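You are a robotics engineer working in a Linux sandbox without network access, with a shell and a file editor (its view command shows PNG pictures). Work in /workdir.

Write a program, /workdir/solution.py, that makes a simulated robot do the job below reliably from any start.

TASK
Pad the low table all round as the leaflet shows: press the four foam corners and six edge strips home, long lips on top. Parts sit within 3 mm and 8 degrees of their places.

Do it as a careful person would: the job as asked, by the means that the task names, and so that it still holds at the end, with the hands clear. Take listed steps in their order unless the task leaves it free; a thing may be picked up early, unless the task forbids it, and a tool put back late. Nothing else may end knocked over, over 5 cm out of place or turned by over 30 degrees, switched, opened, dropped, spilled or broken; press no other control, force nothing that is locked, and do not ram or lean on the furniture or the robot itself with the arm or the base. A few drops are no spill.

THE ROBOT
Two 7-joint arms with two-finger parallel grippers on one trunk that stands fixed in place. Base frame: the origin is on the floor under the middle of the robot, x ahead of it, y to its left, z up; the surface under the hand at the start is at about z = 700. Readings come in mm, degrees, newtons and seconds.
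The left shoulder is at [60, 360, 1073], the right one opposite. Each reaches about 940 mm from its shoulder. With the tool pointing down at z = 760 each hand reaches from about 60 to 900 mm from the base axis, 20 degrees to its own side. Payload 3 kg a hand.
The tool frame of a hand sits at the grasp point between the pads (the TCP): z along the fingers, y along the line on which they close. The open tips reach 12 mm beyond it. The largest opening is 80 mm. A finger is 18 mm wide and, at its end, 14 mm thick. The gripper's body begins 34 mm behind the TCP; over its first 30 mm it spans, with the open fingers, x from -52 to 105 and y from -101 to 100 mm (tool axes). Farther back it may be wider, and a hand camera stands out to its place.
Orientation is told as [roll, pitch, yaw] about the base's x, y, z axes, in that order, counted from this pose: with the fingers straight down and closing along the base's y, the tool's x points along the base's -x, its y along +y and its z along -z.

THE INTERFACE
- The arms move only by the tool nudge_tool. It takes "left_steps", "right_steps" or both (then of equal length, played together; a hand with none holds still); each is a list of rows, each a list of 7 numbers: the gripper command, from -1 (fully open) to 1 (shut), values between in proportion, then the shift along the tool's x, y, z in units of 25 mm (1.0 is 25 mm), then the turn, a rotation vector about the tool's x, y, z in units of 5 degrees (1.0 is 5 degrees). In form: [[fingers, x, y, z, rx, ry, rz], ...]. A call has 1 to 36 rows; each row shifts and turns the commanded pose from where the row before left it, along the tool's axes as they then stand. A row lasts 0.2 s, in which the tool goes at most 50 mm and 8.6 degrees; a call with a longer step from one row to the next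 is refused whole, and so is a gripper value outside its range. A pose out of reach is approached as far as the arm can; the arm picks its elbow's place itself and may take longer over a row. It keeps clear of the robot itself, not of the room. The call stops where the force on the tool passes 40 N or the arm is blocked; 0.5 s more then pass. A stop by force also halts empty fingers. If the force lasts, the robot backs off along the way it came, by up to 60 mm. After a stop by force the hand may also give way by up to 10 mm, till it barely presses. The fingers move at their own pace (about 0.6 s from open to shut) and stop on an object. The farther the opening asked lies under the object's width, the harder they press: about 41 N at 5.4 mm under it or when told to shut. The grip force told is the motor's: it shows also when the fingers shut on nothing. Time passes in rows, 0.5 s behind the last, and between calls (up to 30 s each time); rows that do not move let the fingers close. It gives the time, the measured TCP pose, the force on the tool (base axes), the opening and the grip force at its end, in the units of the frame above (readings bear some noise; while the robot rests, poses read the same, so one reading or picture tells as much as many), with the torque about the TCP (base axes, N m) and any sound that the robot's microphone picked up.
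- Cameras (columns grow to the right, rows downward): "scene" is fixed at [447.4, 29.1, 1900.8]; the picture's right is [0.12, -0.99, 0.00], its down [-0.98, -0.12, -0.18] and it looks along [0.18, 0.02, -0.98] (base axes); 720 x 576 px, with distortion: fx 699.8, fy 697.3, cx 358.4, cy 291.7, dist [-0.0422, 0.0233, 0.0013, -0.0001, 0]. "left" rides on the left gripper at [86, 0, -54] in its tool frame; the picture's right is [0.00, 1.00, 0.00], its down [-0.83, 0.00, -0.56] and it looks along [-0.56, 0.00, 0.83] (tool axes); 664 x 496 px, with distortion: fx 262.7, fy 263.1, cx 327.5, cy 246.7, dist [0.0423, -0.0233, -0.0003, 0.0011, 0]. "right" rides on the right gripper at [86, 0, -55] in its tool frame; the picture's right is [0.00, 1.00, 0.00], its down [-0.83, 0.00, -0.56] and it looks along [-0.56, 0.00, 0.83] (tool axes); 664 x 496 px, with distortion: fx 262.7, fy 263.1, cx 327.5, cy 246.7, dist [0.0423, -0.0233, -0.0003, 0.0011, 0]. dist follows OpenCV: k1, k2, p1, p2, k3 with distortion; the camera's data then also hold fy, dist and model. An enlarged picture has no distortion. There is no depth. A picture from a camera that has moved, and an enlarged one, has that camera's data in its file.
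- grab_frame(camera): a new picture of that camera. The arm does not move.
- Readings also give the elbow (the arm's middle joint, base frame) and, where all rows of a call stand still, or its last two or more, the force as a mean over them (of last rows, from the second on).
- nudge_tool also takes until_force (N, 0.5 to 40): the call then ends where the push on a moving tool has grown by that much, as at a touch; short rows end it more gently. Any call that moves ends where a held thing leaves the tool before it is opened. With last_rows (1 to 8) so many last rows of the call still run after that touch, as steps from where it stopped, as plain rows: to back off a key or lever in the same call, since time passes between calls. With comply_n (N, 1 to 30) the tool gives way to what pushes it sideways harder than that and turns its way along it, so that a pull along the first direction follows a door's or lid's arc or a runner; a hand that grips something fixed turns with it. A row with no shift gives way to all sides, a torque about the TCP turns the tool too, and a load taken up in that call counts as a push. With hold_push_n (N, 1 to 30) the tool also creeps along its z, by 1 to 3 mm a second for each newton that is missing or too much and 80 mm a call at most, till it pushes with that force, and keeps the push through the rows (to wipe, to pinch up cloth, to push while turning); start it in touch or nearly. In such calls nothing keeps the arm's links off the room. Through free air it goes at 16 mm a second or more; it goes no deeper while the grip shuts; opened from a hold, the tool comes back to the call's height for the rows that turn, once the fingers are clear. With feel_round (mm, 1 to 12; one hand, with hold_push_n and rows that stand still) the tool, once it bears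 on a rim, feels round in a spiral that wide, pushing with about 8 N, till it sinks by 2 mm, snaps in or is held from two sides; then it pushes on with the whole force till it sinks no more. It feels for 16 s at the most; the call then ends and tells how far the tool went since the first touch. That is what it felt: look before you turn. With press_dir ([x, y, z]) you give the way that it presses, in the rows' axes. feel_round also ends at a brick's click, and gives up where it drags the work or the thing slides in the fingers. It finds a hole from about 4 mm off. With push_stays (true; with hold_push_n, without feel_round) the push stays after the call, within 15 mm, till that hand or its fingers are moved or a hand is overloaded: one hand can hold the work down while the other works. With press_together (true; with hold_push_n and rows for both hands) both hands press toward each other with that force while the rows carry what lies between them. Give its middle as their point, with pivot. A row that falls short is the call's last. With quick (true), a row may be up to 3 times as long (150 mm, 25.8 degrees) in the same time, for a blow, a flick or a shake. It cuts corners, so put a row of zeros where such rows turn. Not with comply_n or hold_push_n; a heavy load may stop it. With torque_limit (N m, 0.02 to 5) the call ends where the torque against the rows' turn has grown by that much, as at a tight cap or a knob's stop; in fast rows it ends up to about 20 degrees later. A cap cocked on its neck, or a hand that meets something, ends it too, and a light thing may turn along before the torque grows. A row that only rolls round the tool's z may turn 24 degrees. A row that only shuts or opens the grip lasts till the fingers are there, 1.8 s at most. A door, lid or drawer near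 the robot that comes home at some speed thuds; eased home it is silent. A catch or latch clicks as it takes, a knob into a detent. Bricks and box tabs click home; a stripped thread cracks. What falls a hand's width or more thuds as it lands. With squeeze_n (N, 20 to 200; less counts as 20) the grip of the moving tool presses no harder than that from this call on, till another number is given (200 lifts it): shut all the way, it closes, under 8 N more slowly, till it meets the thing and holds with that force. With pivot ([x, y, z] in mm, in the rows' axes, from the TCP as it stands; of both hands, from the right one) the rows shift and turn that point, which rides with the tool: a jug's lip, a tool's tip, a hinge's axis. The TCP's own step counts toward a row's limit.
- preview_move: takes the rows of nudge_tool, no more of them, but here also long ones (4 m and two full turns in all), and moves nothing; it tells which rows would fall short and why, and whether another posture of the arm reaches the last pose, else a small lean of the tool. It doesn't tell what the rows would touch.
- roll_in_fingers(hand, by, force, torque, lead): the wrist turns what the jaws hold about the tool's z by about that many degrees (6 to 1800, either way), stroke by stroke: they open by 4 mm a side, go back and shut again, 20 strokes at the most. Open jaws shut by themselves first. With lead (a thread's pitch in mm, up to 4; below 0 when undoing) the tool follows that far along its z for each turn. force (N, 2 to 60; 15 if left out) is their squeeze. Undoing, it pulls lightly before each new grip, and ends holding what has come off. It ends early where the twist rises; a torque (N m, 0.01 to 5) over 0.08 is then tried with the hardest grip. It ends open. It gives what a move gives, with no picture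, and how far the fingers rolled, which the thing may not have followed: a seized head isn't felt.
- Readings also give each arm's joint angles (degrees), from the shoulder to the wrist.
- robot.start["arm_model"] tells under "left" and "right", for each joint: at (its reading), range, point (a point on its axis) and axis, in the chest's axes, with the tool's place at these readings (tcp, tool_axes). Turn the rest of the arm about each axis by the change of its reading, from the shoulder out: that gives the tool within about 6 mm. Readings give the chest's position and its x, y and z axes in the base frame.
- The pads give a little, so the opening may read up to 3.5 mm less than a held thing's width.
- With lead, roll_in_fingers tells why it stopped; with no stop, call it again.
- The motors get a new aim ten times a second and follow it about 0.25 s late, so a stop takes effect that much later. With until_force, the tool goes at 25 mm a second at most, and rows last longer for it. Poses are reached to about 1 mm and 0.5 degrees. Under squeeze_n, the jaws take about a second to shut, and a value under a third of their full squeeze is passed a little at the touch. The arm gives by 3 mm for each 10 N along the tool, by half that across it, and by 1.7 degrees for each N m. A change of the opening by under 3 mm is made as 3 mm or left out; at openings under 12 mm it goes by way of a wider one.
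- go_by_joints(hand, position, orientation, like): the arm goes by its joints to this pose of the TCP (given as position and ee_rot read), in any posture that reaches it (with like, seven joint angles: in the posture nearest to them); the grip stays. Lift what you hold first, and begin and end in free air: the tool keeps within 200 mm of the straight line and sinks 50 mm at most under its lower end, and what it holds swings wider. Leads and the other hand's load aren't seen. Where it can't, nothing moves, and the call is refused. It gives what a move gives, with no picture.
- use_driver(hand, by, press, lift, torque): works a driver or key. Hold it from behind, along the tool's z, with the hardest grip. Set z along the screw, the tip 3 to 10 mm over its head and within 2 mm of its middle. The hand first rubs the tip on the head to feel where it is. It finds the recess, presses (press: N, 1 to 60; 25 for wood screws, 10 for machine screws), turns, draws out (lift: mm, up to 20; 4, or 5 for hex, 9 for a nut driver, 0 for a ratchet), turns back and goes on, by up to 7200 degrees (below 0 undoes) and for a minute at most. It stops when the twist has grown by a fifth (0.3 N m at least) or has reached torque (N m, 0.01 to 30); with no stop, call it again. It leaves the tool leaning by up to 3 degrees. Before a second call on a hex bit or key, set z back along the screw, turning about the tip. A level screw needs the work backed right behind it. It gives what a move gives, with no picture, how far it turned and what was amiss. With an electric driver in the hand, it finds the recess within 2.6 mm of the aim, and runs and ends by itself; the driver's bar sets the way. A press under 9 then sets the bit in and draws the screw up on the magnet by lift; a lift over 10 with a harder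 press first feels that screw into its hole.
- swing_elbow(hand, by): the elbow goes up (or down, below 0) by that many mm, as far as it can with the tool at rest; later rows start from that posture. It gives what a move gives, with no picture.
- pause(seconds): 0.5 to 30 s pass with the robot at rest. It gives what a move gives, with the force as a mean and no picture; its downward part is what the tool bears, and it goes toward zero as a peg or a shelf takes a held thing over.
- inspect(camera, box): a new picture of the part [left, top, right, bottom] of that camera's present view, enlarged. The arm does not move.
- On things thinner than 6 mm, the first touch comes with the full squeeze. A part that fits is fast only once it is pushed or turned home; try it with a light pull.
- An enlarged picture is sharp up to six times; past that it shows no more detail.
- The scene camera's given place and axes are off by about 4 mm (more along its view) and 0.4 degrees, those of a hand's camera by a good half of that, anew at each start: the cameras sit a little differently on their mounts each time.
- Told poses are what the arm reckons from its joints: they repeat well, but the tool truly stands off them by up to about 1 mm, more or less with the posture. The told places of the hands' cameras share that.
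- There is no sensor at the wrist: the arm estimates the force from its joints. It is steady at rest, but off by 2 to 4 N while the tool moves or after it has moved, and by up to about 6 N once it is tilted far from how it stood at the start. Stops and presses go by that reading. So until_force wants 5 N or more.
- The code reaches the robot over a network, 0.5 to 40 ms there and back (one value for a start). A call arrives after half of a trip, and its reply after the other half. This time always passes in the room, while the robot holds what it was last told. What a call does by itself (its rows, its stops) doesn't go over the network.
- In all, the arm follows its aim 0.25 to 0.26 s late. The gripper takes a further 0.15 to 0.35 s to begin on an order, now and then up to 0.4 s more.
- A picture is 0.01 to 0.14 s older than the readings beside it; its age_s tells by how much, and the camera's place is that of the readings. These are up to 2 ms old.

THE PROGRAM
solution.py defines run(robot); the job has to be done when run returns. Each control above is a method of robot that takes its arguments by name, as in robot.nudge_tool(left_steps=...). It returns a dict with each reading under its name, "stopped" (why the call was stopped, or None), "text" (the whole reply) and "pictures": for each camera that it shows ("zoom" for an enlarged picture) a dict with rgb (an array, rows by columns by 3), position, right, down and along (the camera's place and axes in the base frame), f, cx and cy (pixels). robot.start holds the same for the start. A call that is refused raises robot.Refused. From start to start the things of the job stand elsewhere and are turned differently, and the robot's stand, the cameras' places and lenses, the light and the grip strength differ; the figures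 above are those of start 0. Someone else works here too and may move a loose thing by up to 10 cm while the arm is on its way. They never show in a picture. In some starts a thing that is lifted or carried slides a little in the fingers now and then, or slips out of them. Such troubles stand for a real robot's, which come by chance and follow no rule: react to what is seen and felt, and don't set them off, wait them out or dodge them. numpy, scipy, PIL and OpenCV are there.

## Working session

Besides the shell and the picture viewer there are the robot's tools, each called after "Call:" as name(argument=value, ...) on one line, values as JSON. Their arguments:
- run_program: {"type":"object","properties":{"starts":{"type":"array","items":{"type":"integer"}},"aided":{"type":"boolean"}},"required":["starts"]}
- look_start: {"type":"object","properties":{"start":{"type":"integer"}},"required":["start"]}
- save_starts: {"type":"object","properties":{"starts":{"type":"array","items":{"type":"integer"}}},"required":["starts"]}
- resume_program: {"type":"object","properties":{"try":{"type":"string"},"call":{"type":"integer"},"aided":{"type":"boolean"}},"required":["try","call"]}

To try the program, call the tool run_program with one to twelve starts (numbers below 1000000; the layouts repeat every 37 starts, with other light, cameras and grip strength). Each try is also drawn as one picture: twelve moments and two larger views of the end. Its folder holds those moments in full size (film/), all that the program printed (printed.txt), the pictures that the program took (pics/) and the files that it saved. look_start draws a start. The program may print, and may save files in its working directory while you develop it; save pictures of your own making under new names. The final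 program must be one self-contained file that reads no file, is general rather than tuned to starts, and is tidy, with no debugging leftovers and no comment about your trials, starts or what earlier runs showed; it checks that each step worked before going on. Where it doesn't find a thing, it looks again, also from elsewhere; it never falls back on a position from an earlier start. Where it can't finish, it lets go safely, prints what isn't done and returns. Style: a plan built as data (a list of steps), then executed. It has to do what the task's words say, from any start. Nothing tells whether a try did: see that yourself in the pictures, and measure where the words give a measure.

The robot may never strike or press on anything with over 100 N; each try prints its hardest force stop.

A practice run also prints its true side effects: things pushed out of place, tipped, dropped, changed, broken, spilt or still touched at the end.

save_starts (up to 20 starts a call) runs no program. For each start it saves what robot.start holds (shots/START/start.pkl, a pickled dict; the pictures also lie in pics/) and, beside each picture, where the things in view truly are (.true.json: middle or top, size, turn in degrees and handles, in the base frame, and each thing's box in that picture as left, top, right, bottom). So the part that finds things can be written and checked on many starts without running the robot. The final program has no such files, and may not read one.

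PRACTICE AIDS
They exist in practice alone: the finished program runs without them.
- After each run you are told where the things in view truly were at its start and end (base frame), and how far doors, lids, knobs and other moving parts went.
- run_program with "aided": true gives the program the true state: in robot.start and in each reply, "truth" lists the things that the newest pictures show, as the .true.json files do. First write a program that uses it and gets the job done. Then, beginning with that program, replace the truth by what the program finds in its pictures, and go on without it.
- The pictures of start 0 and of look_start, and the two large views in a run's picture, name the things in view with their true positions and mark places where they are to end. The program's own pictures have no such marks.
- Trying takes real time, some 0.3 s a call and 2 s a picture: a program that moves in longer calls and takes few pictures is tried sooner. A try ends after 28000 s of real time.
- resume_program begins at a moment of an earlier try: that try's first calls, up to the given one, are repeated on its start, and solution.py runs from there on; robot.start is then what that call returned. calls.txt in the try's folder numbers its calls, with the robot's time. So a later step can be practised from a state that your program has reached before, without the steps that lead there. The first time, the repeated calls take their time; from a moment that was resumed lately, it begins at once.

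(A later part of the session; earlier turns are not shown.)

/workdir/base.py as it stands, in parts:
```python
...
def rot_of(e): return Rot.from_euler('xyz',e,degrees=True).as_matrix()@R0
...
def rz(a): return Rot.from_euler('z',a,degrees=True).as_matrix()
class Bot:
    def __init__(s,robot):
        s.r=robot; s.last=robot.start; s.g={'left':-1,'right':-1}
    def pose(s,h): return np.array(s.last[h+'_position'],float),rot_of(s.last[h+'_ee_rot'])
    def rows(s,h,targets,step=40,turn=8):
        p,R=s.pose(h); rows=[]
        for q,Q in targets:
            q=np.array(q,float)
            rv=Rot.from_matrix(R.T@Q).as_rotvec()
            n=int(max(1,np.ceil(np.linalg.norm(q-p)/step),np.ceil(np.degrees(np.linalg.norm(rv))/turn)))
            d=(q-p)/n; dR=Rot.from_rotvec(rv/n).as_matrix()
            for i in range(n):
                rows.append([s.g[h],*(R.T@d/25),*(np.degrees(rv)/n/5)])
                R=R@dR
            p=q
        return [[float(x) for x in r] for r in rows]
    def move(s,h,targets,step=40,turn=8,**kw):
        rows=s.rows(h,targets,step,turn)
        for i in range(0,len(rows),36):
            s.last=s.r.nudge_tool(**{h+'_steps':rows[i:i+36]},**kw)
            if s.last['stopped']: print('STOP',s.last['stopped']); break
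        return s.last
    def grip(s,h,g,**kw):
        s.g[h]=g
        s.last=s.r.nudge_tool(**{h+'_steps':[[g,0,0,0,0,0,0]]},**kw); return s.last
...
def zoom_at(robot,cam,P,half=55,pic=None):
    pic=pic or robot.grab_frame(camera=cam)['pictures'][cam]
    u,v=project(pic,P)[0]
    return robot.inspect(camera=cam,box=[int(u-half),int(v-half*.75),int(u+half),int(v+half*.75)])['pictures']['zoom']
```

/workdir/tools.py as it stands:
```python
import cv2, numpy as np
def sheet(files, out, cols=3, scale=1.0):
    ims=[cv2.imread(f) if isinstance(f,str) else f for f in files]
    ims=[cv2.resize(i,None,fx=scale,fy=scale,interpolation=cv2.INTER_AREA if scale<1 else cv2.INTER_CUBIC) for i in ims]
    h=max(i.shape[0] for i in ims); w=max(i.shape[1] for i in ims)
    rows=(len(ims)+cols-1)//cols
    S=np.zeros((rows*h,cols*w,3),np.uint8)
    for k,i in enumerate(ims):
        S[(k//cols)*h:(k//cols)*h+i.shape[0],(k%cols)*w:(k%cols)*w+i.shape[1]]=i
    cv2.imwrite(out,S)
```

View /workdir/pics/a.png

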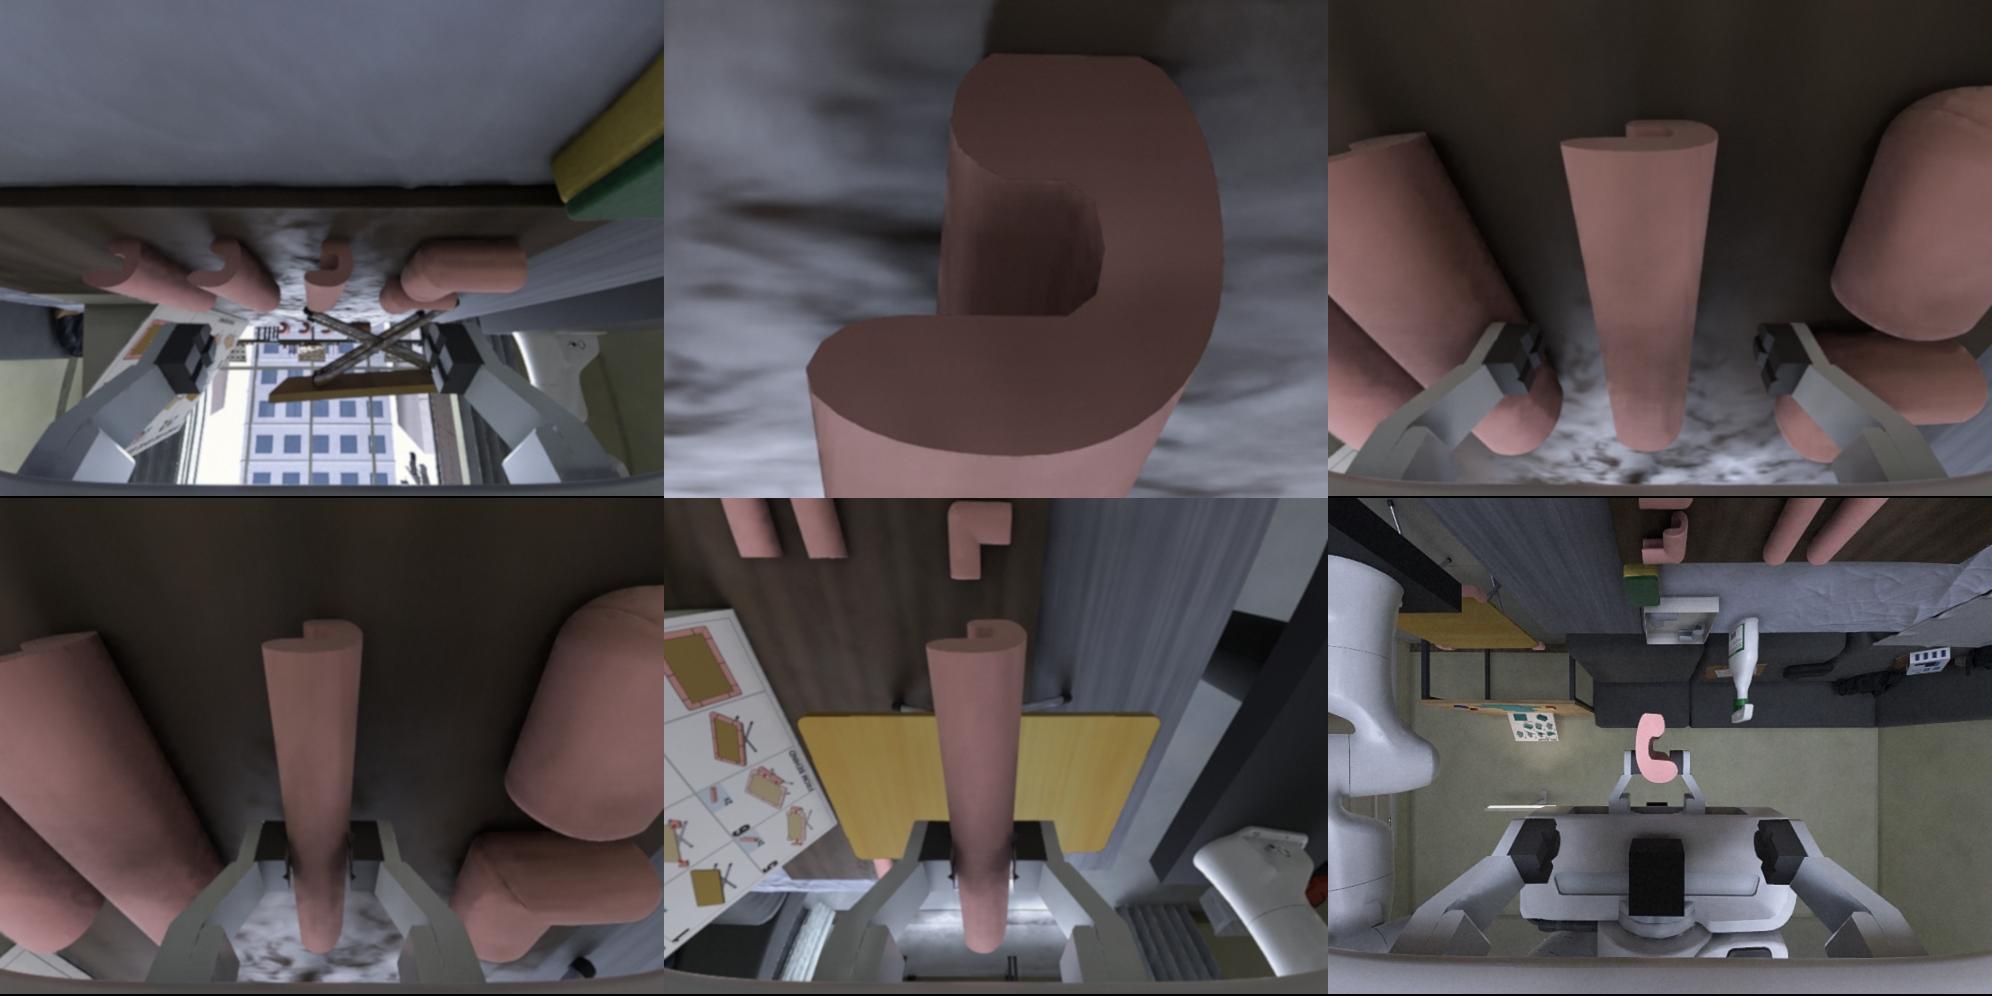

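View /workdir/pics/b.png

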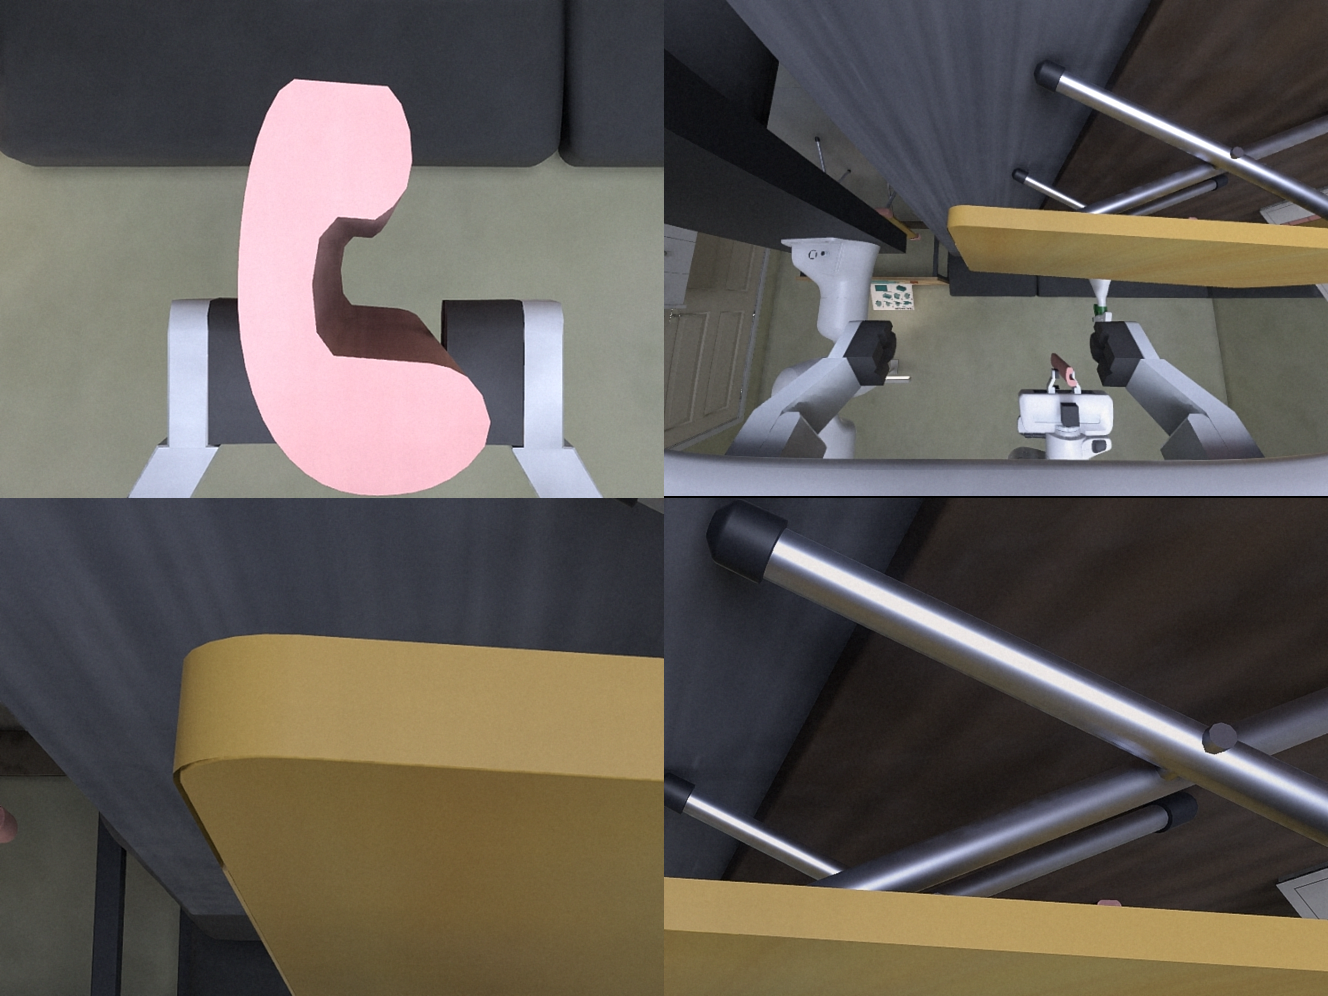

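```bash
cd /workdir; cat >> tools.py <<'EOF'
import json
def load(path):
    d=json.load(open(path.replace('.png','.json')))
    d={k:(np.array(v,float) if isinstance(v,list) else v) for k,v in d.items()}
    d['rgb']=cv2.imread(path)[:,:,::-1].copy(); return d
def rays(pic,uv):
    uv=np.atleast_2d(np.array(uv,float))
    K=np.array([[pic['f'],0,pic['cx']],[0,pic.get('fy',pic['f']),pic['cy']],[0,0,1.]])
    xy=cv2.undistortPoints(uv.reshape(-1,1,2),K,np.array(pic.get('dist',np.zeros(5)),float)).reshape(-1,2)
    return xy[:,:1]*pic['right']+xy[:,1:]*pic['down']+pic['along']
def onplane(pic,uv,p0,n):
    r=rays(pic,uv); t=((np.array(p0)-pic['position'])@n)/(r@n); return pic['position']+r*t[:,None]
EOF
python3 -c "
from tools import *
p=load('runs/004_start0/pics/005_zoom.png')
a=np.radians(-93); d=np.array([np.cos(a),np.sin(a),0]); e=np.array([711,-255,732])+69.5*d
n=np.array([-d[1],d[0],0])
pts=[(327,54),(476,56),(497,70),(530,125),(552,190),(559,255),(552,320),(527,375),(480,418),(420,445),(340,456),(260,445),(190,420),(150,390),(142,370),(152,345),(190,323),(230,316),(413,316),(433,292),(440,250),(433,205),(405,181),(340,180),(315,168),(290,140),(287,115),(292,95),(305,70)]
P=onplane(p,pts,e,d)
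for q,u in zip(P,pts): print(u,np.round([(q-e)@n,q[2]],1))
p=load('runs/004_start0/pics/022_zoom.png')
print(p['position'])
a=np.radians(-1);nn=np.array([-np.sin(a),np.cos(a),0])
print(onplane(p,[(400,641-498),(400,764-498),(660,657-498),(660,779-498)],np.array([609,77,0])+121.5*nn,nn))
"
```

```text
(327, 54) [  4.5 714.2]
(476, 56) [ -8.6 714.1]
(497, 70) [-10.4 715.4]
(530, 125) [-13.2 720.5]
(552, 190) [-14.9 726.5]
(559, 255) [-15.3 732.3]
(552, 320) [-14.5 738. ]
(527, 375) [-12.2 742.8]
(480, 418) [ -8.2 746.5]
(420, 445) [ -3.2 748.8]
(340, 456) [  3.4 749.8]
(260, 445) [ 10.  748.9]
(190, 420) [ 15.8 746.9]
(150, 390) [ 19.1 744.4]
(142, 370) [ 19.8 742.8]
(152, 345) [ 19.1 740.6]
(190, 323) [ 16.  738.7]
(230, 316) [ 12.6 738. ]
(413, 316) [ -2.7 737.8]
(433, 292) [ -4.5 735.7]
(440, 250) [ -5.1 732. ]
(433, 205) [ -4.6 728. ]
(405, 181) [ -2.2 725.8]
(340, 180) [  3.4 725.8]
(315, 168) [  5.6 724.8]
(290, 140) [  7.7 722.3]
(287, 115) [  8. 720.]
(292, 95) [  7.6 718.1]
(305, 70) [  6.5 715.7]
[439.6 339.6 880.1]
[[435.89688878 201.5400339  830.73868714]
 [435.97550306 201.53866169 842.33473135]
 [459.63858731 201.12562101 832.06616493]
 [459.3567051  201.13054129 843.56502531]]
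```

```bash
cd /workdir; cat >> base.py <<'EOF'
def gcmd(mm): return 1-mm/40
def near(truth,name,p):
    c=[t for t in truth if name in t['name']]
    return min(c,key=lambda t:np.linalg.norm(np.array(t['centre'][:len(p)])-p)) if c else None
def brief(t): return None if t is None else (t['centre'],t['yaw'],t['tilt'],t['foot_top_z'])
def look_pose(cam,target,roll=0):
    cam=np.array(cam,float); d=np.array(target,float)-cam
    yaw=np.degrees(np.arctan2(d[1],d[0])); el=np.degrees(np.arctan2(d[2],np.hypot(d[0],d[1])))
    Q=rot_of([0,-(el+56)-roll,yaw]); return cam-Q@np.array([86,0,-54.]),Q
def extra(r):
    return [l for l in r['text'].split('\n') if not l.startswith(('time','left_','right_','chest','left joints','right joints'))]
EOF
cat > body.py <<'EOF'
def run(robot):
    b=Bot(robot)
    T=robot.start['truth']; print([brief(t) for t in T])
    c=near(T,'corner',[617,-206]); a=c['yaw']+90; d=np.array([np.cos(np.radians(a)),np.sin(np.radians(a)),0])
    g=np.array(c['centre'])-6.8*d; g[2]=732+7.5+12
    Q=rot_of([0,0,a-90])
    b.g['right']=gcmd(66)
    b.move('right',[(g+[0,0,100],Q),(g,Q)])
    robot.grab_frame(camera='right')
    for w in (56,52,48,44):
        r=b.grip('right',gcmd(w)); print(w,r['right_opening'],r['right_gripper_force'],r['right_ft_force'],brief(near(r['truth'],'corner',g)))
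    robot.grab_frame(camera='right')
    d=np.array([1,1,0])/2**.5; seat=np.array([588.5,-112,855+19.5])+11.8*d
    Q2=rot_of([0,0,-45])
    p,QL=look_pose([450,60,870],[575,-120,855]); print(p)
    b.move('left',[(p+[0,80,150],QL),(p,QL)])
    r=b.move('right',[(g+[0,0,170],Q),(seat-50*d+[0,0,45],Q2),(seat-45*d,Q2)])
    pic=robot.grab_frame(camera='left')['pictures']['left']
    for s in (45,35,30,25,21,18,15,12,9,6,3,0,-3,-6,-9):
        r=b.move('right',[(seat-s*d,Q2)])
        print(s,r['right_position'],r['right_ft_force'],r['right_opening'],brief(near(r['truth'],'corner',seat)),brief(near(r['truth'],'table',seat)),extra(r))
        if s in(45,25,12,0,-9): zoom_at(robot,'left',[580,-120,858],70,pic); robot.grab_frame(camera='right')
    r=b.grip('right',gcmd(70))
    p,_=b.pose('right')
    r=b.move('right',[(p+[0,0,80],Q2)])
    print(brief(near(r['truth'],'corner',seat)),brief(near(r['truth'],'table',seat)))
    zoom_at(robot,'left',[580,-120,858],70,pic); robot.grab_frame(camera='right')
EOF
cat base.py body.py > solution.py
```

```text
(no output)
```

Call:
run_program(starts=[36], aided=true)

```text
start 36: the program crashed; ended at 0 s after 0 calls; force stops 0; side effects: none; picture: runs/005_start36/film.png
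truly, at the start (base frame, mm): low table middle [710.0, 80.0, 788.0], turned -90.0 degrees; foam corner piece middle [618.0, 355.0, 732.0], turned 41.0 degrees; foam corner piece middle [617.0, -206.0, 732.0], turned 44.0 degrees; foam corner piece middle [617.0, -304.0, 732.0], turned 47.0 degrees; foam corner piece middle [616.0, 449.0, 732.0], turned 50.0 degrees; foam edge strip middle [711.0, 415.0, 732.0], turned -88.0 degrees; foam edge strip middle [711.0, -255.0, 732.0], turned -93.0 degrees; foam edge strip middle [783.0, 415.0, 732.0], turned -91.0 degrees; foam edge strip middle [783.0, -255.0, 732.0], turned -88.0 degrees; foam edge strip middle [855.0, 415.0, 732.0], turned -93.0 degrees; foam edge strip middle [855.0, -255.0, 732.0], turned -91.0 degrees; sponge middle [572.0, -435.0, 716.0]
truly, at the end (base frame, mm): low table middle [710.0, 80.0, 788.0], turned -90.0 degrees; foam corner piece middle [618.0, 355.0, 732.0], turned 41.0 degrees; foam corner piece middle [617.0, -206.0, 732.0], turned 44.0 degrees; foam corner piece middle [617.0, -304.0, 732.0], turned 47.0 degrees; foam corner piece middle [616.0, 449.0, 732.0], turned 50.0 degrees; foam edge strip middle [711.0, 415.0, 732.0], turned -88.0 degrees; foam edge strip middle [711.0, -255.0, 732.0], turned -93.0 degrees; foam edge strip middle [783.0, 415.0, 732.0], turned -91.0 degrees; foam edge strip middle [783.0, -255.0, 732.0], turned -88.0 degrees; foam edge strip middle [855.0, 415.0, 732.0], turned -93.0 degrees; foam edge strip middle [855.0, -255.0, 732.0], turned -91.0 degrees; sponge middle [572.0, -435.0, 716.0]
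Traceback (most recent call last):
  File "solution.py", line 56, in run
    T=robot.start['truth']; print([brief(t) for t in T])
                                   ~~~~~^^^
  File "solution.py", line 47, in brief
    def brief(t): return None if t is None else (t['centre'],t['yaw'],t['tilt'],t['foot_top_z'])
                                                             ~^^^^^^^
KeyError: 'yaw'
```

```bash
cd /workdir; sed -i "s/t\['yaw'\],t\['tilt'\],t\['foot_top_z'\]/t.get('yaw'),t.get('tilt'),t.get('foot_top_z')/" base.py; cat base.py body.py > solution.py
```

```text
(no output)
```

Call:
run_program(starts=[36], aided=true)

```text
start 36: the program ran to its end; ended at 31 s after 39 calls; force stops 1, the hardest at 40 N; side effects: none; picture: runs/006_start36/film.png
truly, at the start (base frame, mm): low table middle [710.0, 80.0, 788.0], turned -90.0 degrees; foam corner piece middle [618.0, 355.0, 732.0], turned 41.0 degrees; foam corner piece middle [617.0, -206.0, 732.0], turned 44.0 degrees; foam corner piece middle [617.0, -304.0, 732.0], turned 47.0 degrees; foam corner piece middle [616.0, 449.0, 732.0], turned 50.0 degrees; foam edge strip middle [711.0, 415.0, 732.0], turned -88.0 degrees; foam edge strip middle [711.0, -255.0, 732.0], turned -93.0 degrees; foam edge strip middle [783.0, 415.0, 732.0], turned -91.0 degrees; foam edge strip middle [783.0, -255.0, 732.0], turned -88.0 degrees; foam edge strip middle [855.0, 415.0, 732.0], turned -93.0 degrees; foam edge strip middle [855.0, -255.0, 732.0], turned -91.0 degrees; sponge middle [572.0, -435.0, 716.0]
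truly, at the end (base frame, mm): low table middle [726.0, 98.0, 788.0], turned -89.0 degrees; foam corner piece middle [618.0, 355.0, 732.0], turned 41.0 degrees; foam corner piece middle [607.0, -93.0, 855.0], turned -46.0 degrees; foam corner piece middle [617.0, -304.0, 732.0], turned 47.0 degrees; foam corner piece middle [616.0, 449.0, 732.0], turned 50.0 degrees; foam edge strip middle [711.0, 415.0, 732.0], turned -88.0 degrees; foam edge strip middle [711.0, -255.0, 732.0], turned -93.0 degrees; foam edge strip middle [783.0, 415.0, 732.0], turned -91.0 degrees; foam edge strip middle [783.0, -255.0, 732.0], turned -88.0 degrees; foam edge strip middle [855.0, 415.0, 732.0], turned -93.0 degrees; foam edge strip middle [855.0, -255.0, 732.0], turned -91.0 degrees; dark work board middle [835.0, 80.0, 707.0], turned -90.0 degrees; sponge middle [572.0, -435.0, 716.0]
, [835.0, 878.0]) ([710.0, 80.0, 788.0], -90.0, 0, [715.0, 861.0]) ['stops so far: 1, the hardest at 40 N']
25 [578.5, -121.0, 874.5] [-1.8, -0.8, -0.7] 48.3 ([583.0, -116.0, 856.0], -45.0, 96, [835.0, 877.0]) ([710.0, 80.0, 788.0], -90.0, 0, [715.0, 861.0]) ['stops so far: 1, the hardest at 40 N']
21 [581.9, -118.8, 874.6] [-1.5, -1.1, 0.1] 48.3 ([587.0, -114.0, 856.0], -45.0, 96, [835.0, 878.0]) ([710.0, 80.0, 788.0], -90.0, 0, [715.0, 861.0]) ['stops so far: 1, the hardest at 40 N']
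18 [583.6, -116.7, 874.2] [-4.2, -2.6, 1.0] 48.3 ([588.0, -112.0, 856.0], -46.0, 96, [835.0, 877.0]) ([710.0, 80.0, 788.0], -90.0, 0, [715.0, 861.0]) ['stops so far: 1, the hardest at 40 N']
15 [586.5, -114.3, 873.8] [-2.1, -4.0, -2.3] 48.3 ([591.0, -110.0, 855.0], -46.0, 96, [834.0, 876.0]) ([711.0, 80.0, 788.0], -90.0, 0, [715.0, 861.0]) ['stops so far: 1, the hardest at 40 N']
12 [587.5, -113.5, 873.8] [-2.8, -4.3, -5.0] 48.3 ([592.0, -109.0, 855.0], -46.0, 96, [834.0, 876.0]) ([712.0, 81.0, 788.0], -90.0, 0, [715.0, 861.0]) ['stops so far: 1, the hardest at 40 N']
9 [591.1, -109.5, 874.4] [-1.6, -5.9, -5.0] 48.3 ([596.0, -105.0, 856.0], -46.0, 96, [835.0, 877.0]) ([715.0, 85.0, 788.0], -90.0, 0, [715.0, 861.0]) ['stops so far: 1, the hardest at 40 N']
6 [592.7, -107.1, 874.2] [-0.1, -1.4, -5.6] 48.3 ([597.0, -102.0, 856.0], -45.0, 96, [835.0, 877.0]) ([717.0, 87.0, 788.0], -90.0, 0, [715.0, 861.0]) ['stops so far: 1, the hardest at 40 N']
3 [594.4, -106.3, 874.6] [-1.8, -4.0, -4.2] 48.3 ([599.0, -102.0, 856.0], -45.0, 96, [835.0, 877.0]) ([718.0, 88.0, 788.0], -89.0, 0, [715.0, 862.0]) ['stops so far: 1, the hardest at 40 N']
0 [597.1, -103.2, 874.8] [-1.3, -3.0, -6.7] 48.3 ([602.0, -99.0, 856.0], -46.0, 96, [835.0, 877.0]) ([721.0, 91.0, 788.0], -89.0, 0, [714.0, 862.0]) ['stops so far: 1, the hardest at 40 N']
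-3 [599.1, -101.8, 875.2] [-2.9, -4.5, -5.0] 48.3 ([604.0, -97.0, 857.0], -46.0, 96, [836.0, 878.0]) ([723.0, 93.0, 788.0], -89.0, 0, [714.0, 862.0]) ['stops so far: 1, the hardest at 40 N']
-6 [601.2, -99.5, 874.6] [-2.3, -5.4, -6.2] 48.3 ([606.0, -95.0, 856.0], -46.0, 96, [835.0, 877.0]) ([725.0, 96.0, 788.0], -89.0, 0, [714.0, 862.0]) ['stops so far: 1, the hardest at 40 N']
-9 [602.8, -96.7, 874.1] [-1.1, -3.8, -5.2] 48.3 ([608.0, -92.0, 856.0], -46.0, 96, [835.0, 877.0]) ([726.0, 99.0, 788.0], -89.0, 0, [715.0, 861.0]) ['stops so far: 1, the hardest at 40 N']
([607.0, -93.0, 855.0], -46.0, 90, [838.0, 872.0]) ([726.0, 98.0, 788.0], -89.0, 0, [715.0, 861.0])
```

```bash
cd /workdir; R=$(ls -d runs/* | tail -1); tail -n +2 $R/printed.txt | cut -c1-330;  python3 -c "
from tools import *
import glob
f=sorted(glob.glob('$R/pics/*.png'))[3:]
print(len(f))
sheet(f[:2]+f[3:],'pics/a.png',4,0.75)
"
```

```text
56 56.0 0.1 [-0.1, -1.0, -1.1] ([617.0, -206.0, 732.0], 44.0, 90, [715.0, 749.0])
52 52.1 0.0 [-0.1, -1.0, -1.0] ([618.0, -207.0, 732.0], 45.0, 90, [715.0, 749.0])
48 48.6 1.7 [-0.2, 0.2, 0.3] ([617.0, -207.0, 733.0], 45.0, 91, [715.0, 751.0])
44 45.1 5.3 [-1.6, 0.7, 3.0] ([617.0, -206.0, 733.0], 45.0, 93, [715.0, 752.0])
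[504.44344536 -18.39856132 904.66376839]
STOP stopped in row 19 (right hand): the force on the tool passed its limit at 40 N (the readings are from after the stop); the commanded pose is now the measured one
45 [564.4, -135.6, 874.2] [-1.2, -0.3, -0.1] 48.3 ([569.0, -131.0, 856.0], -45.0, 96, [835.0, 877.0]) ([710.0, 80.0, 788.0], -90.0, 0, [715.0, 861.0]) ['stops so far: 1, the hardest at 40 N']
35 [572.4, -128.4, 874.6] [0.3, -0.6, 0.1] 48.3 ([577.0, -124.0, 856.0], -45.0, 96, [835.0, 877.0]) ([710.0, 80.0, 788.0], -90.0, 0, [715.0, 861.0]) ['stops so far: 1, the hardest at 40 N']
30 [576.3, -124.8, 874.3] [-1.0, -1.8, -0.8] 48.3 ([581.0, -120.0, 856.0], -46.0, 96, [835.0, 878.0]) ([710.0, 80.0, 788.0], -90.0, 0, [715.0, 861.0]) ['stops so far: 1, the hardest at 40 N']
25 [578.5, -121.0, 874.5] [-1.8, -0.8, -0.7] 48.3 ([583.0, -116.0, 856.0], -45.0, 96, [835.0, 877.0]) ([710.0, 80.0, 788.0], -90.0, 0, [715.0, 861.0]) ['stops so far: 1, the hardest at 40 N']
21 [581.9, -118.8, 874.6] [-1.5, -1.1, 0.1] 48.3 ([587.0, -114.0, 856.0], -45.0, 96, [835.0, 878.0]) ([710.0, 80.0, 788.0], -90.0, 0, [715.0, 861.0]) ['stops so far: 1, the hardest at 40 N']
18 [583.6, -116.7, 874.2] [-4.2, -2.6, 1.0] 48.3 ([588.0, -112.0, 856.0], -46.0, 96, [835.0, 877.0]) ([710.0, 80.0, 788.0], -90.0, 0, [715.0, 861.0]) ['stops so far: 1, the hardest at 40 N']
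15 [586.5, -114.3, 873.8] [-2.1, -4.0, -2.3] 48.3 ([591.0, -110.0, 855.0], -46.0, 96, [834.0, 876.0]) ([711.0, 80.0, 788.0], -90.0, 0, [715.0, 861.0]) ['stops so far: 1, the hardest at 40 N']
12 [587.5, -113.5, 873.8] [-2.8, -4.3, -5.0] 48.3 ([592.0, -109.0, 855.0], -46.0, 96, [834.0, 876.0]) ([712.0, 81.0, 788.0], -90.0, 0, [715.0, 861.0]) ['stops so far: 1, the hardest at 40 N']
9 [591.1, -109.5, 874.4] [-1.6, -5.9, -5.0] 48.3 ([596.0, -105.0, 856.0], -46.0, 96, [835.0, 877.0]) ([715.0, 85.0, 788.0], -90.0, 0, [715.0, 861.0]) ['stops so far: 1, the hardest at 40 N']
6 [592.7, -107.1, 874.2] [-0.1, -1.4, -5.6] 48.3 ([597.0, -102.0, 856.0], -45.0, 96, [835.0, 877.0]) ([717.0, 87.0, 788.0], -90.0, 0, [715.0, 861.0]) ['stops so far: 1, the hardest at 40 N']
3 [594.4, -106.3, 874.6] [-1.8, -4.0, -4.2] 48.3 ([599.0, -102.0, 856.0], -45.0, 96, [835.0, 877.0]) ([718.0, 88.0, 788.0], -89.0, 0, [715.0, 862.0]) ['stops so far: 1, the hardest at 40 N']
0 [597.1, -103.2, 874.8] [-1.3, -3.0, -6.7] 48.3 ([602.0, -99.0, 856.0], -46.0, 96, [835.0, 877.0]) ([721.0, 91.0, 788.0], -89.0, 0, [714.0, 862.0]) ['stops so far: 1, the hardest at 40 N']
-3 [599.1, -101.8, 875.2] [-2.9, -4.5, -5.0] 48.3 ([604.0, -97.0, 857.0], -46.0, 96, [836.0, 878.0]) ([723.0, 93.0, 788.0], -89.0, 0, [714.0, 862.0]) ['stops so far: 1, the hardest at 40 N']
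-6 [601.2, -99.5, 874.6] [-2.3, -5.4, -6.2] 48.3 ([606.0, -95.0, 856.0], -46.0, 96, [835.0, 877.0]) ([725.0, 96.0, 788.0], -89.0, 0, [714.0, 862.0]) ['stops so far: 1, the hardest at 40 N']
-9 [602.8, -96.7, 874.1] [-1.1, -3.8, -5.2] 48.3 ([608.0, -92.0, 856.0], -46.0, 96, [835.0, 877.0]) ([726.0, 99.0, 788.0], -89.0, 0, [715.0, 861.0]) ['stops so far: 1, the hardest at 40 N']
([607.0, -93.0, 855.0], -46.0, 90, [838.0, 872.0]) ([726.0, 98.0, 788.0], -89.0, 0, [715.0, 861.0])
15
```

View /workdir/pics/a.png

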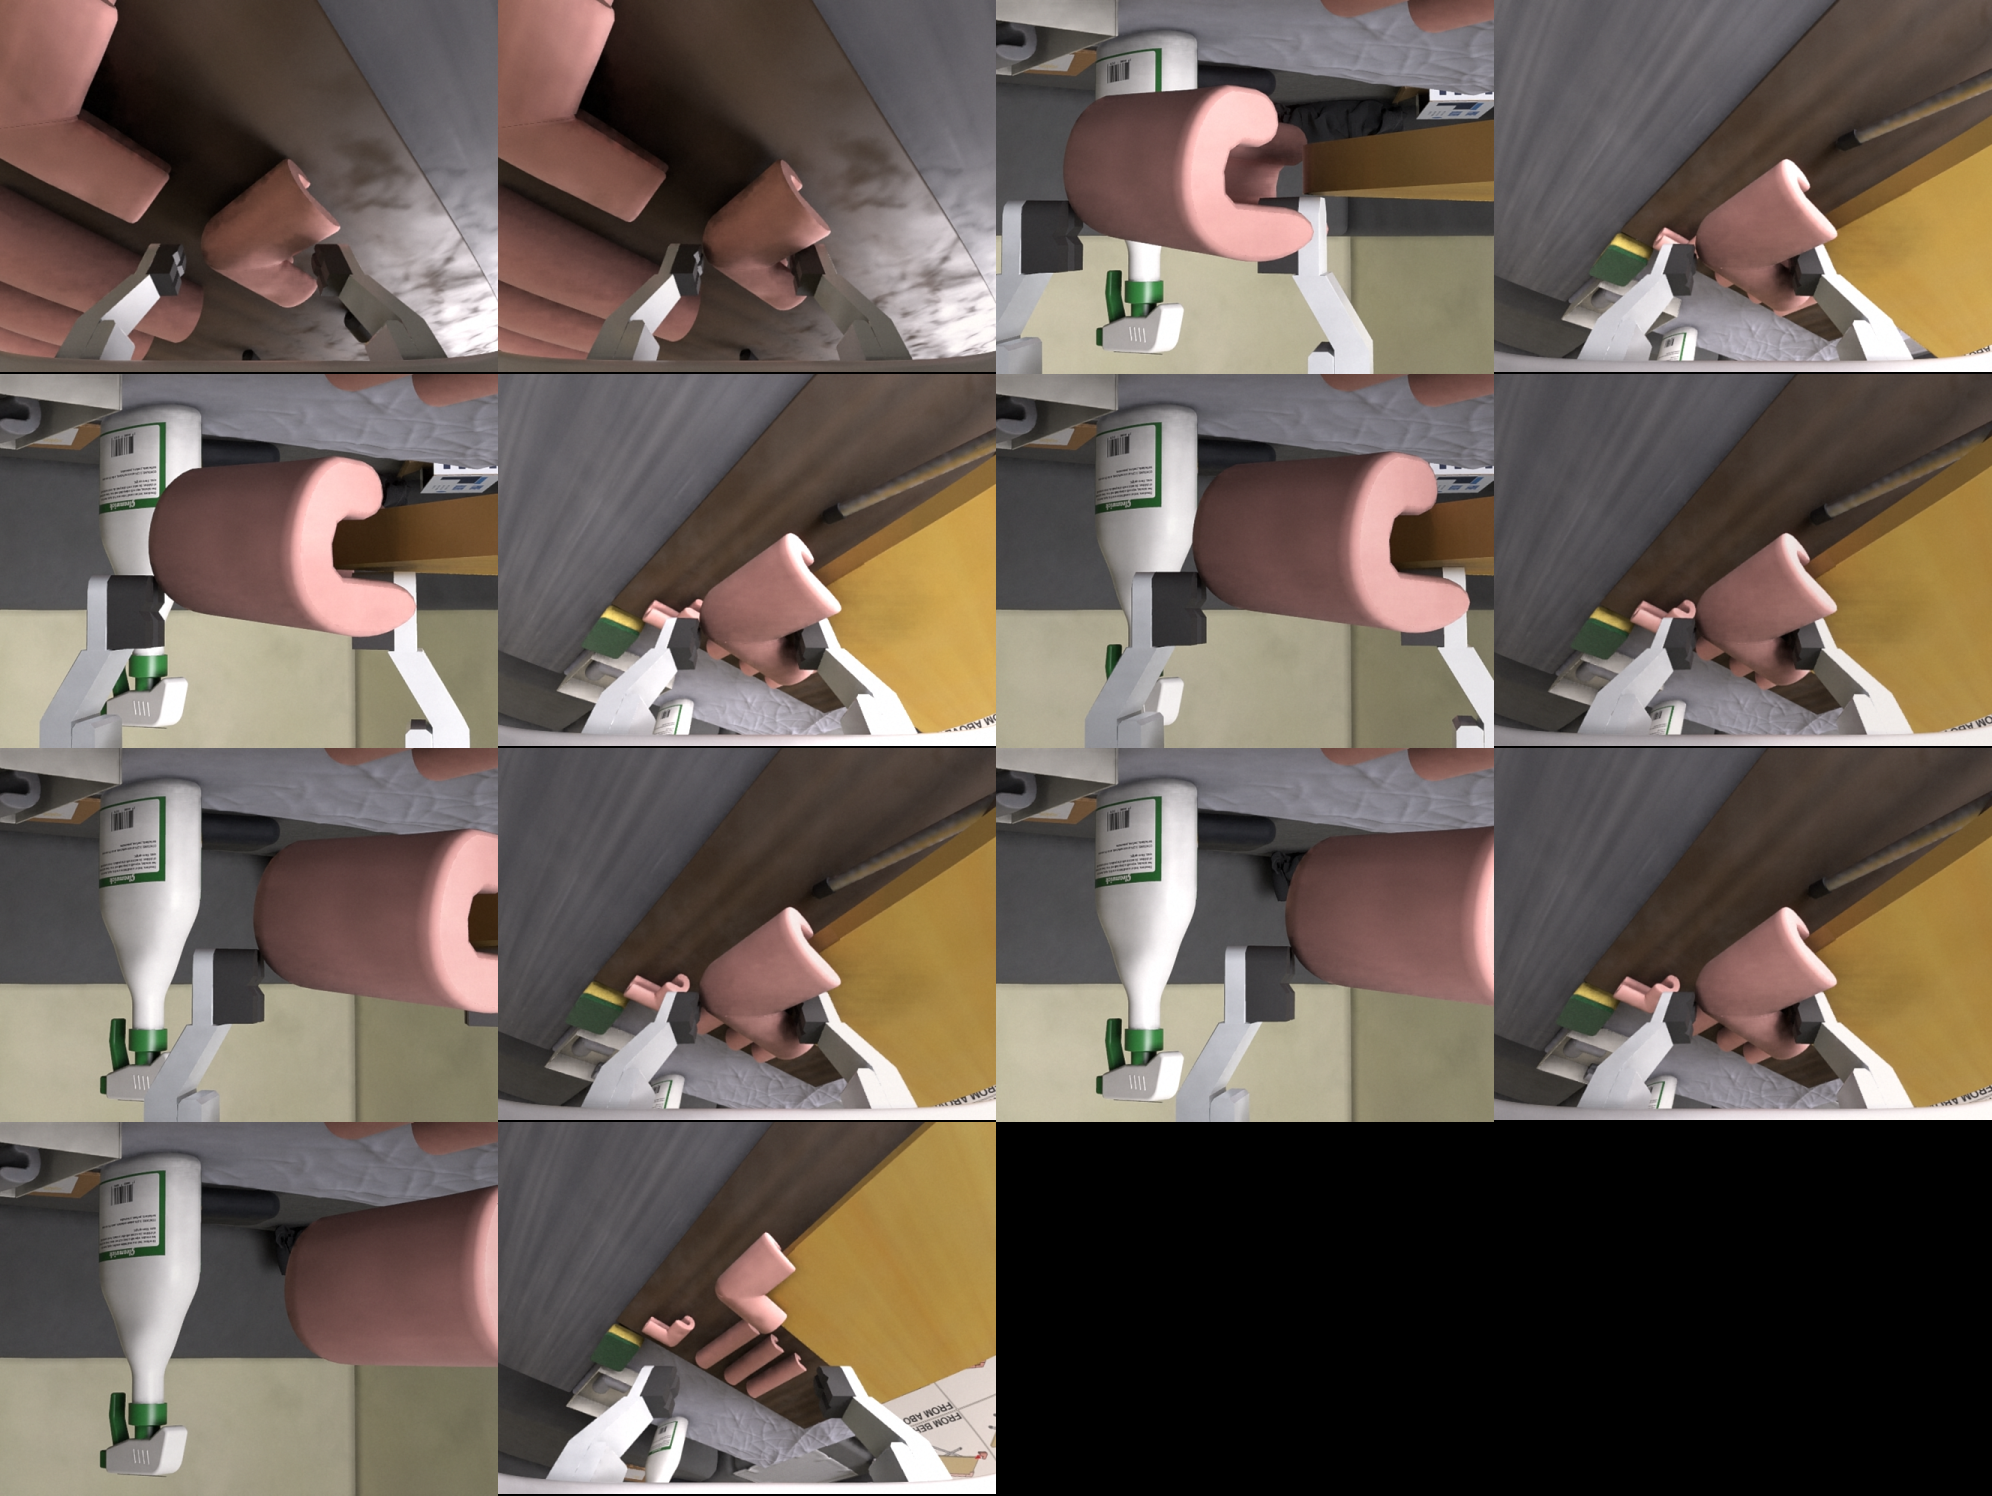

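```bash
cd /workdir; python3 - <<'EOF'
s=open('base.py').read()
s=s.replace("s.r=robot; s.last=robot.start; s.g={'left':-1,'right':-1}","s.r=robot; s.last=robot.start; s.g={h:1-s.last[h+'_opening']/40 for h in ('left','right')}; s.cmd={h:s.pose(h) for h in s.g}")
s=s.replace("p,R=s.pose(h); rows=[]","p,R=s.cmd[h]; rows=[]")
s=s.replace("""print('STOP',s.last['stopped']); break
        return s.last""","""print('STOP',s.last['stopped']); break
        s.cmd[h]=s.pose(h) if s.last['stopped'] else (np.array(targets[-1][0],float),targets[-1][1])
        return s.last""")
s=s.replace("rows.append([s.g[h],","rows.append([min(1,max(-1,s.g[h])),")
open('base.py','w').write(s)
EOF
cat >> base.py <<'EOF'
def rel(r,name,seat):
    t=near(r['truth'],name,seat); tb=near(r['truth'],'table',seat)
    if t is None or tb is None: return None
    v=rz(-tb['yaw'])@(np.array(t['centre'])-tb['centre'])
    return np.round(v,1).tolist(),t.get('yaw'),t['tilt'],'T',tb['centre'],tb['yaw'],tb['tilt']
EOF
cat > body.py <<'EOF'
def run(robot):
    b=Bot(robot)
    T=robot.start['truth']
    c=near(T,'corner',[617,-206]); a=c['yaw']+90; d=np.array([np.cos(np.radians(a)),np.sin(np.radians(a)),0])
    g=np.array(c['centre'])-6.8*d; g[2]=732+7+12
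    Q=rot_of([0,0,a-90])
    b.g['right']=gcmd(66)
    b.move('right',[(g+[0,0,100],Q),(g,Q)])
    r=b.grip('right',gcmd(45))
    d=np.array([1,1,0])/2**.5; seat=np.array([588.5,-112,855+19.5])+11.8*d
    Q2=rot_of([0,0,-45])
    r=b.move('right',[(g+[0,0,170],Q),(seat-50*d+[0,0,45],Q2),(seat-45*d,Q2)])
    QL=rot_of([0,0,-135]); b.g['left']=1
    b.move('left',[([760,70,1000],QL),([760,70,880],QL)])
    r=robot.nudge_tool(left_steps=[[1,0,0,0,0,0,0]]*8,hold_push_n=30,push_stays=True); print(r['text'])
    pic=robot.grab_frame(camera='left')['pictures']['left']
    for s in (45,35,30,25,21,18,15,12,9,6,3,0,-3,-6,-9,-12):
        r=b.move('right',[(seat-s*d,Q2)])
        print(s,np.round(r['right_position']-b.cmd['right'][0],1),r['right_ft_force'],r['left_ft_force'],r['right_opening'],rel(r,'corner',seat),extra(r))
        if s in(45,12,-9): robot.grab_frame(camera='right')
        if r['stopped']: break
    r=b.move('right',[(seat,Q2)])
    r=b.grip('right',gcmd(70))
    r=b.move('right',[(seat+[0,0,60],Q2)])
    print(rel(r,'corner',seat))
    zoom_at(robot,'right',[600,-100,858],110)
EOF
cat base.py body.py > solution.py
cat > show.sh <<'EOF'
#!/bin/bash
# usage: show.sh cols scale [skip]
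R=$(ls -d runs/* | tail -1); echo $R; cut -c1-300 $R/printed.txt | grep -v -E "joint angles|elbow|chest" | tail -${N:-60}
python3 -c "
from tools import *
import glob
f=sorted(glob.glob('$R/pics/*.png'))[${3:-3}:]
print(len(f))
if f: sheet(f,'pics/a.png',$1,$2)
"
EOF
chmod +x show.sh
```

```text
(no output)
```

Call:
run_program(starts=[36], aided=true)

```text
start 36: the program ran to its end; ended at 33 s after 30 calls; force stops 0; side effects: low table is still touched; picture: runs/007_start36/film.png
truly, at the start (base frame, mm): low table middle [710.0, 80.0, 788.0], turned -90.0 degrees; foam corner piece middle [618.0, 355.0, 732.0], turned 41.0 degrees; foam corner piece middle [617.0, -206.0, 732.0], turned 44.0 degrees; foam corner piece middle [617.0, -304.0, 732.0], turned 47.0 degrees; foam corner piece middle [616.0, 449.0, 732.0], turned 50.0 degrees; foam edge strip middle [711.0, 415.0, 732.0], turned -88.0 degrees; foam edge strip middle [711.0, -255.0, 732.0], turned -93.0 degrees; foam edge strip middle [783.0, 415.0, 732.0], turned -91.0 degrees; foam edge strip middle [783.0, -255.0, 732.0], turned -88.0 degrees; foam edge strip middle [855.0, 415.0, 732.0], turned -93.0 degrees; foam edge strip middle [855.0, -255.0, 732.0], turned -91.0 degrees; sponge middle [572.0, -435.0, 716.0]
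truly, at the end (base frame, mm): low table middle [714.0, 82.0, 788.0], turned -90.0 degrees; foam corner piece middle [605.0, -99.0, 855.0], turned -45.0 degrees; foam corner piece middle [617.0, -304.0, 732.0], turned 47.0 degrees; foam corner piece middle [616.0, 449.0, 732.0], turned 50.0 degrees; foam edge strip middle [711.0, 415.0, 732.0], turned -88.0 degrees; foam edge strip middle [711.0, -255.0, 732.0], turned -93.0 degrees; foam edge strip middle [783.0, 415.0, 732.0], turned -91.0 degrees; foam edge strip middle [783.0, -255.0, 732.0], turned -88.0 degrees; foam edge strip middle [855.0, 415.0, 732.0], turned -93.0 degrees; foam edge strip middle [855.0, -255.0, 732.0], turned -91.0 degrees; dark work board middle [835.0, 80.0, 707.0], turned -90.0 degrees; guard leaflet middle [1029.0, 80.0, 848.0], turned -90.0 degrees; sponge middle [572.0, -435.0, 716.0]
126.9, -1.1, 35.3, 69.5]
right_elbow: [222.3, -291.9, 1347.8]
left joints allow a turn about the tool's z of: [110.0, -240.0]
chest position: [-0.9, 0.0, 1073.0]
chest axes: [[1.0, 0.0, 0.001], [0.0, 1.0, -0.0001], [-0.001, 0.0001, 1.0]]
45 [0.1 0.3 0.8] [0.7, -0.2, 0.6] [-11.4, 5.4, 30.5] 48.3 ([211.0, -140.0, 67.0], -44.0, 95, 'T', [710.0, 80.0, 788.0], -90.0, 0) []
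35 [-0.2 -0.4  1. ] [-0.6, -0.8, -0.7] [-11.5, 5.4, 30.6] 48.3 ([205.0, -133.0, 67.0], -44.0, 95, 'T', [710.0, 80.0, 788.0], -90.0, 0) []
30 [-0.3  0.5  0.4] [0.5, -1.1, -0.9] [-8.5, 4.0, 28.8] 48.3 ([201.0, -130.0, 67.0], -44.0, 95, 'T', [710.0, 80.0, 788.0], -90.0, 0) []
25 [0.2 0.2 0.8] [-0.2, -0.2, 0.5] [-8.8, 3.8, 29.5] 48.3 ([197.0, -126.0, 68.0], -44.0, 95, 'T', [710.0, 80.0, 788.0], -90.0, 0) []
21 [-0.4  0.3  0.1] [-0.8, -0.6, 0.5] [-8.6, 3.7, 29.3] 48.3 ([194.0, -124.0, 67.0], -44.0, 95, 'T', [710.0, 80.0, 788.0], -90.0, 0) []
18 [-0.1 -0.2  0.6] [0.8, -0.7, 0.4] [-8.4, 3.7, 29.1] 48.3 ([193.0, -121.0, 67.0], -44.0, 95, 'T', [710.0, 80.0, 788.0], -90.0, 0) []
15 [-0.  -0.4  0.7] [-0.8, -3.4, 0.1] [-8.6, 3.7, 29.3] 48.3 ([191.0, -119.0, 67.0], -45.0, 95, 'T', [710.0, 80.0, 788.0], -90.0, 0) []
12 [-1.1 -1.5  0.3] [-2.8, -7.3, 0.8] [-8.4, 3.9, 29.2] 48.3 ([190.0, -118.0, 67.0], -45.0, 95, 'T', [710.0, 80.0, 788.0], -90.0, 0) []
9 [-2.5 -3.4  0.4] [-7.1, -10.2, 1.7] [-8.1, 3.9, 29.0] 48.3 ([190.0, -117.0, 67.0], -45.0, 94, 'T', [710.0, 80.0, 788.0], -90.0, 0) []
6 [-2.6 -4.2  0.8] [-10.6, -11.2, 4.7] [-4.1, 4.6, 29.5] 48.6 ([189.0, -117.0, 67.0], -45.0, 93, 'T', [711.0, 80.0, 788.0], -90.0, 0) []
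3 [-3.  -5.   1.1] [-12.2, -13.3, 5.1] [-1.0, 4.4, 27.9] 48.6 ([188.0, -116.0, 67.0], -45.0, 92, 'T', [712.0, 81.0, 788.0], -90.0, 0) []
0 [-1.3 -2.1  2.1] [-6.5, -8.6, 4.5] [-0.9, 4.2, 28.0] 49.0 ([184.0, -112.0, 67.0], -45.0, 91, 'T', [712.0, 81.0, 788.0], -90.0, 0) []
-3 [-0.7 -1.   2.5] [-3.8, -6.4, 4.9] [-1.8, 4.2, 28.6] 48.6 ([180.0, -110.0, 67.0], -45.0, 90, 'T', [712.0, 81.0, 788.0], -90.0, 0) ['heard: snap']
-6 [-2.7 -3.1  2.5] [-9.5, -11.2, 6.2] [-1.4, 4.1, 28.3] 48.6 ([180.0, -109.0, 67.0], -45.0, 90, 'T', [712.0, 81.0, 788.0], -90.0, 0) []
-9 [-3.1 -4.9  2.3] [-15.0, -15.8, 7.7] [-0.5, 7.0, 29.8] 49.0 ([180.0, -109.0, 67.0], -45.0, 90, 'T', [713.0, 81.0, 788.0], -90.0, 0) []
-12 [-4.5 -6.5  2.4] [-17.3, -19.6, 9.0] [1.4, 5.8, 30.4] 49.0 ([181.0, -109.0, 67.0], -45.0, 90, 'T', [714.0, 82.0, 788.0], -90.0, 0) []
([181.0, -109.0, 67.0], -45.0, 90, 'T', [714.0, 82.0, 788.0], -90.0, 0)
```

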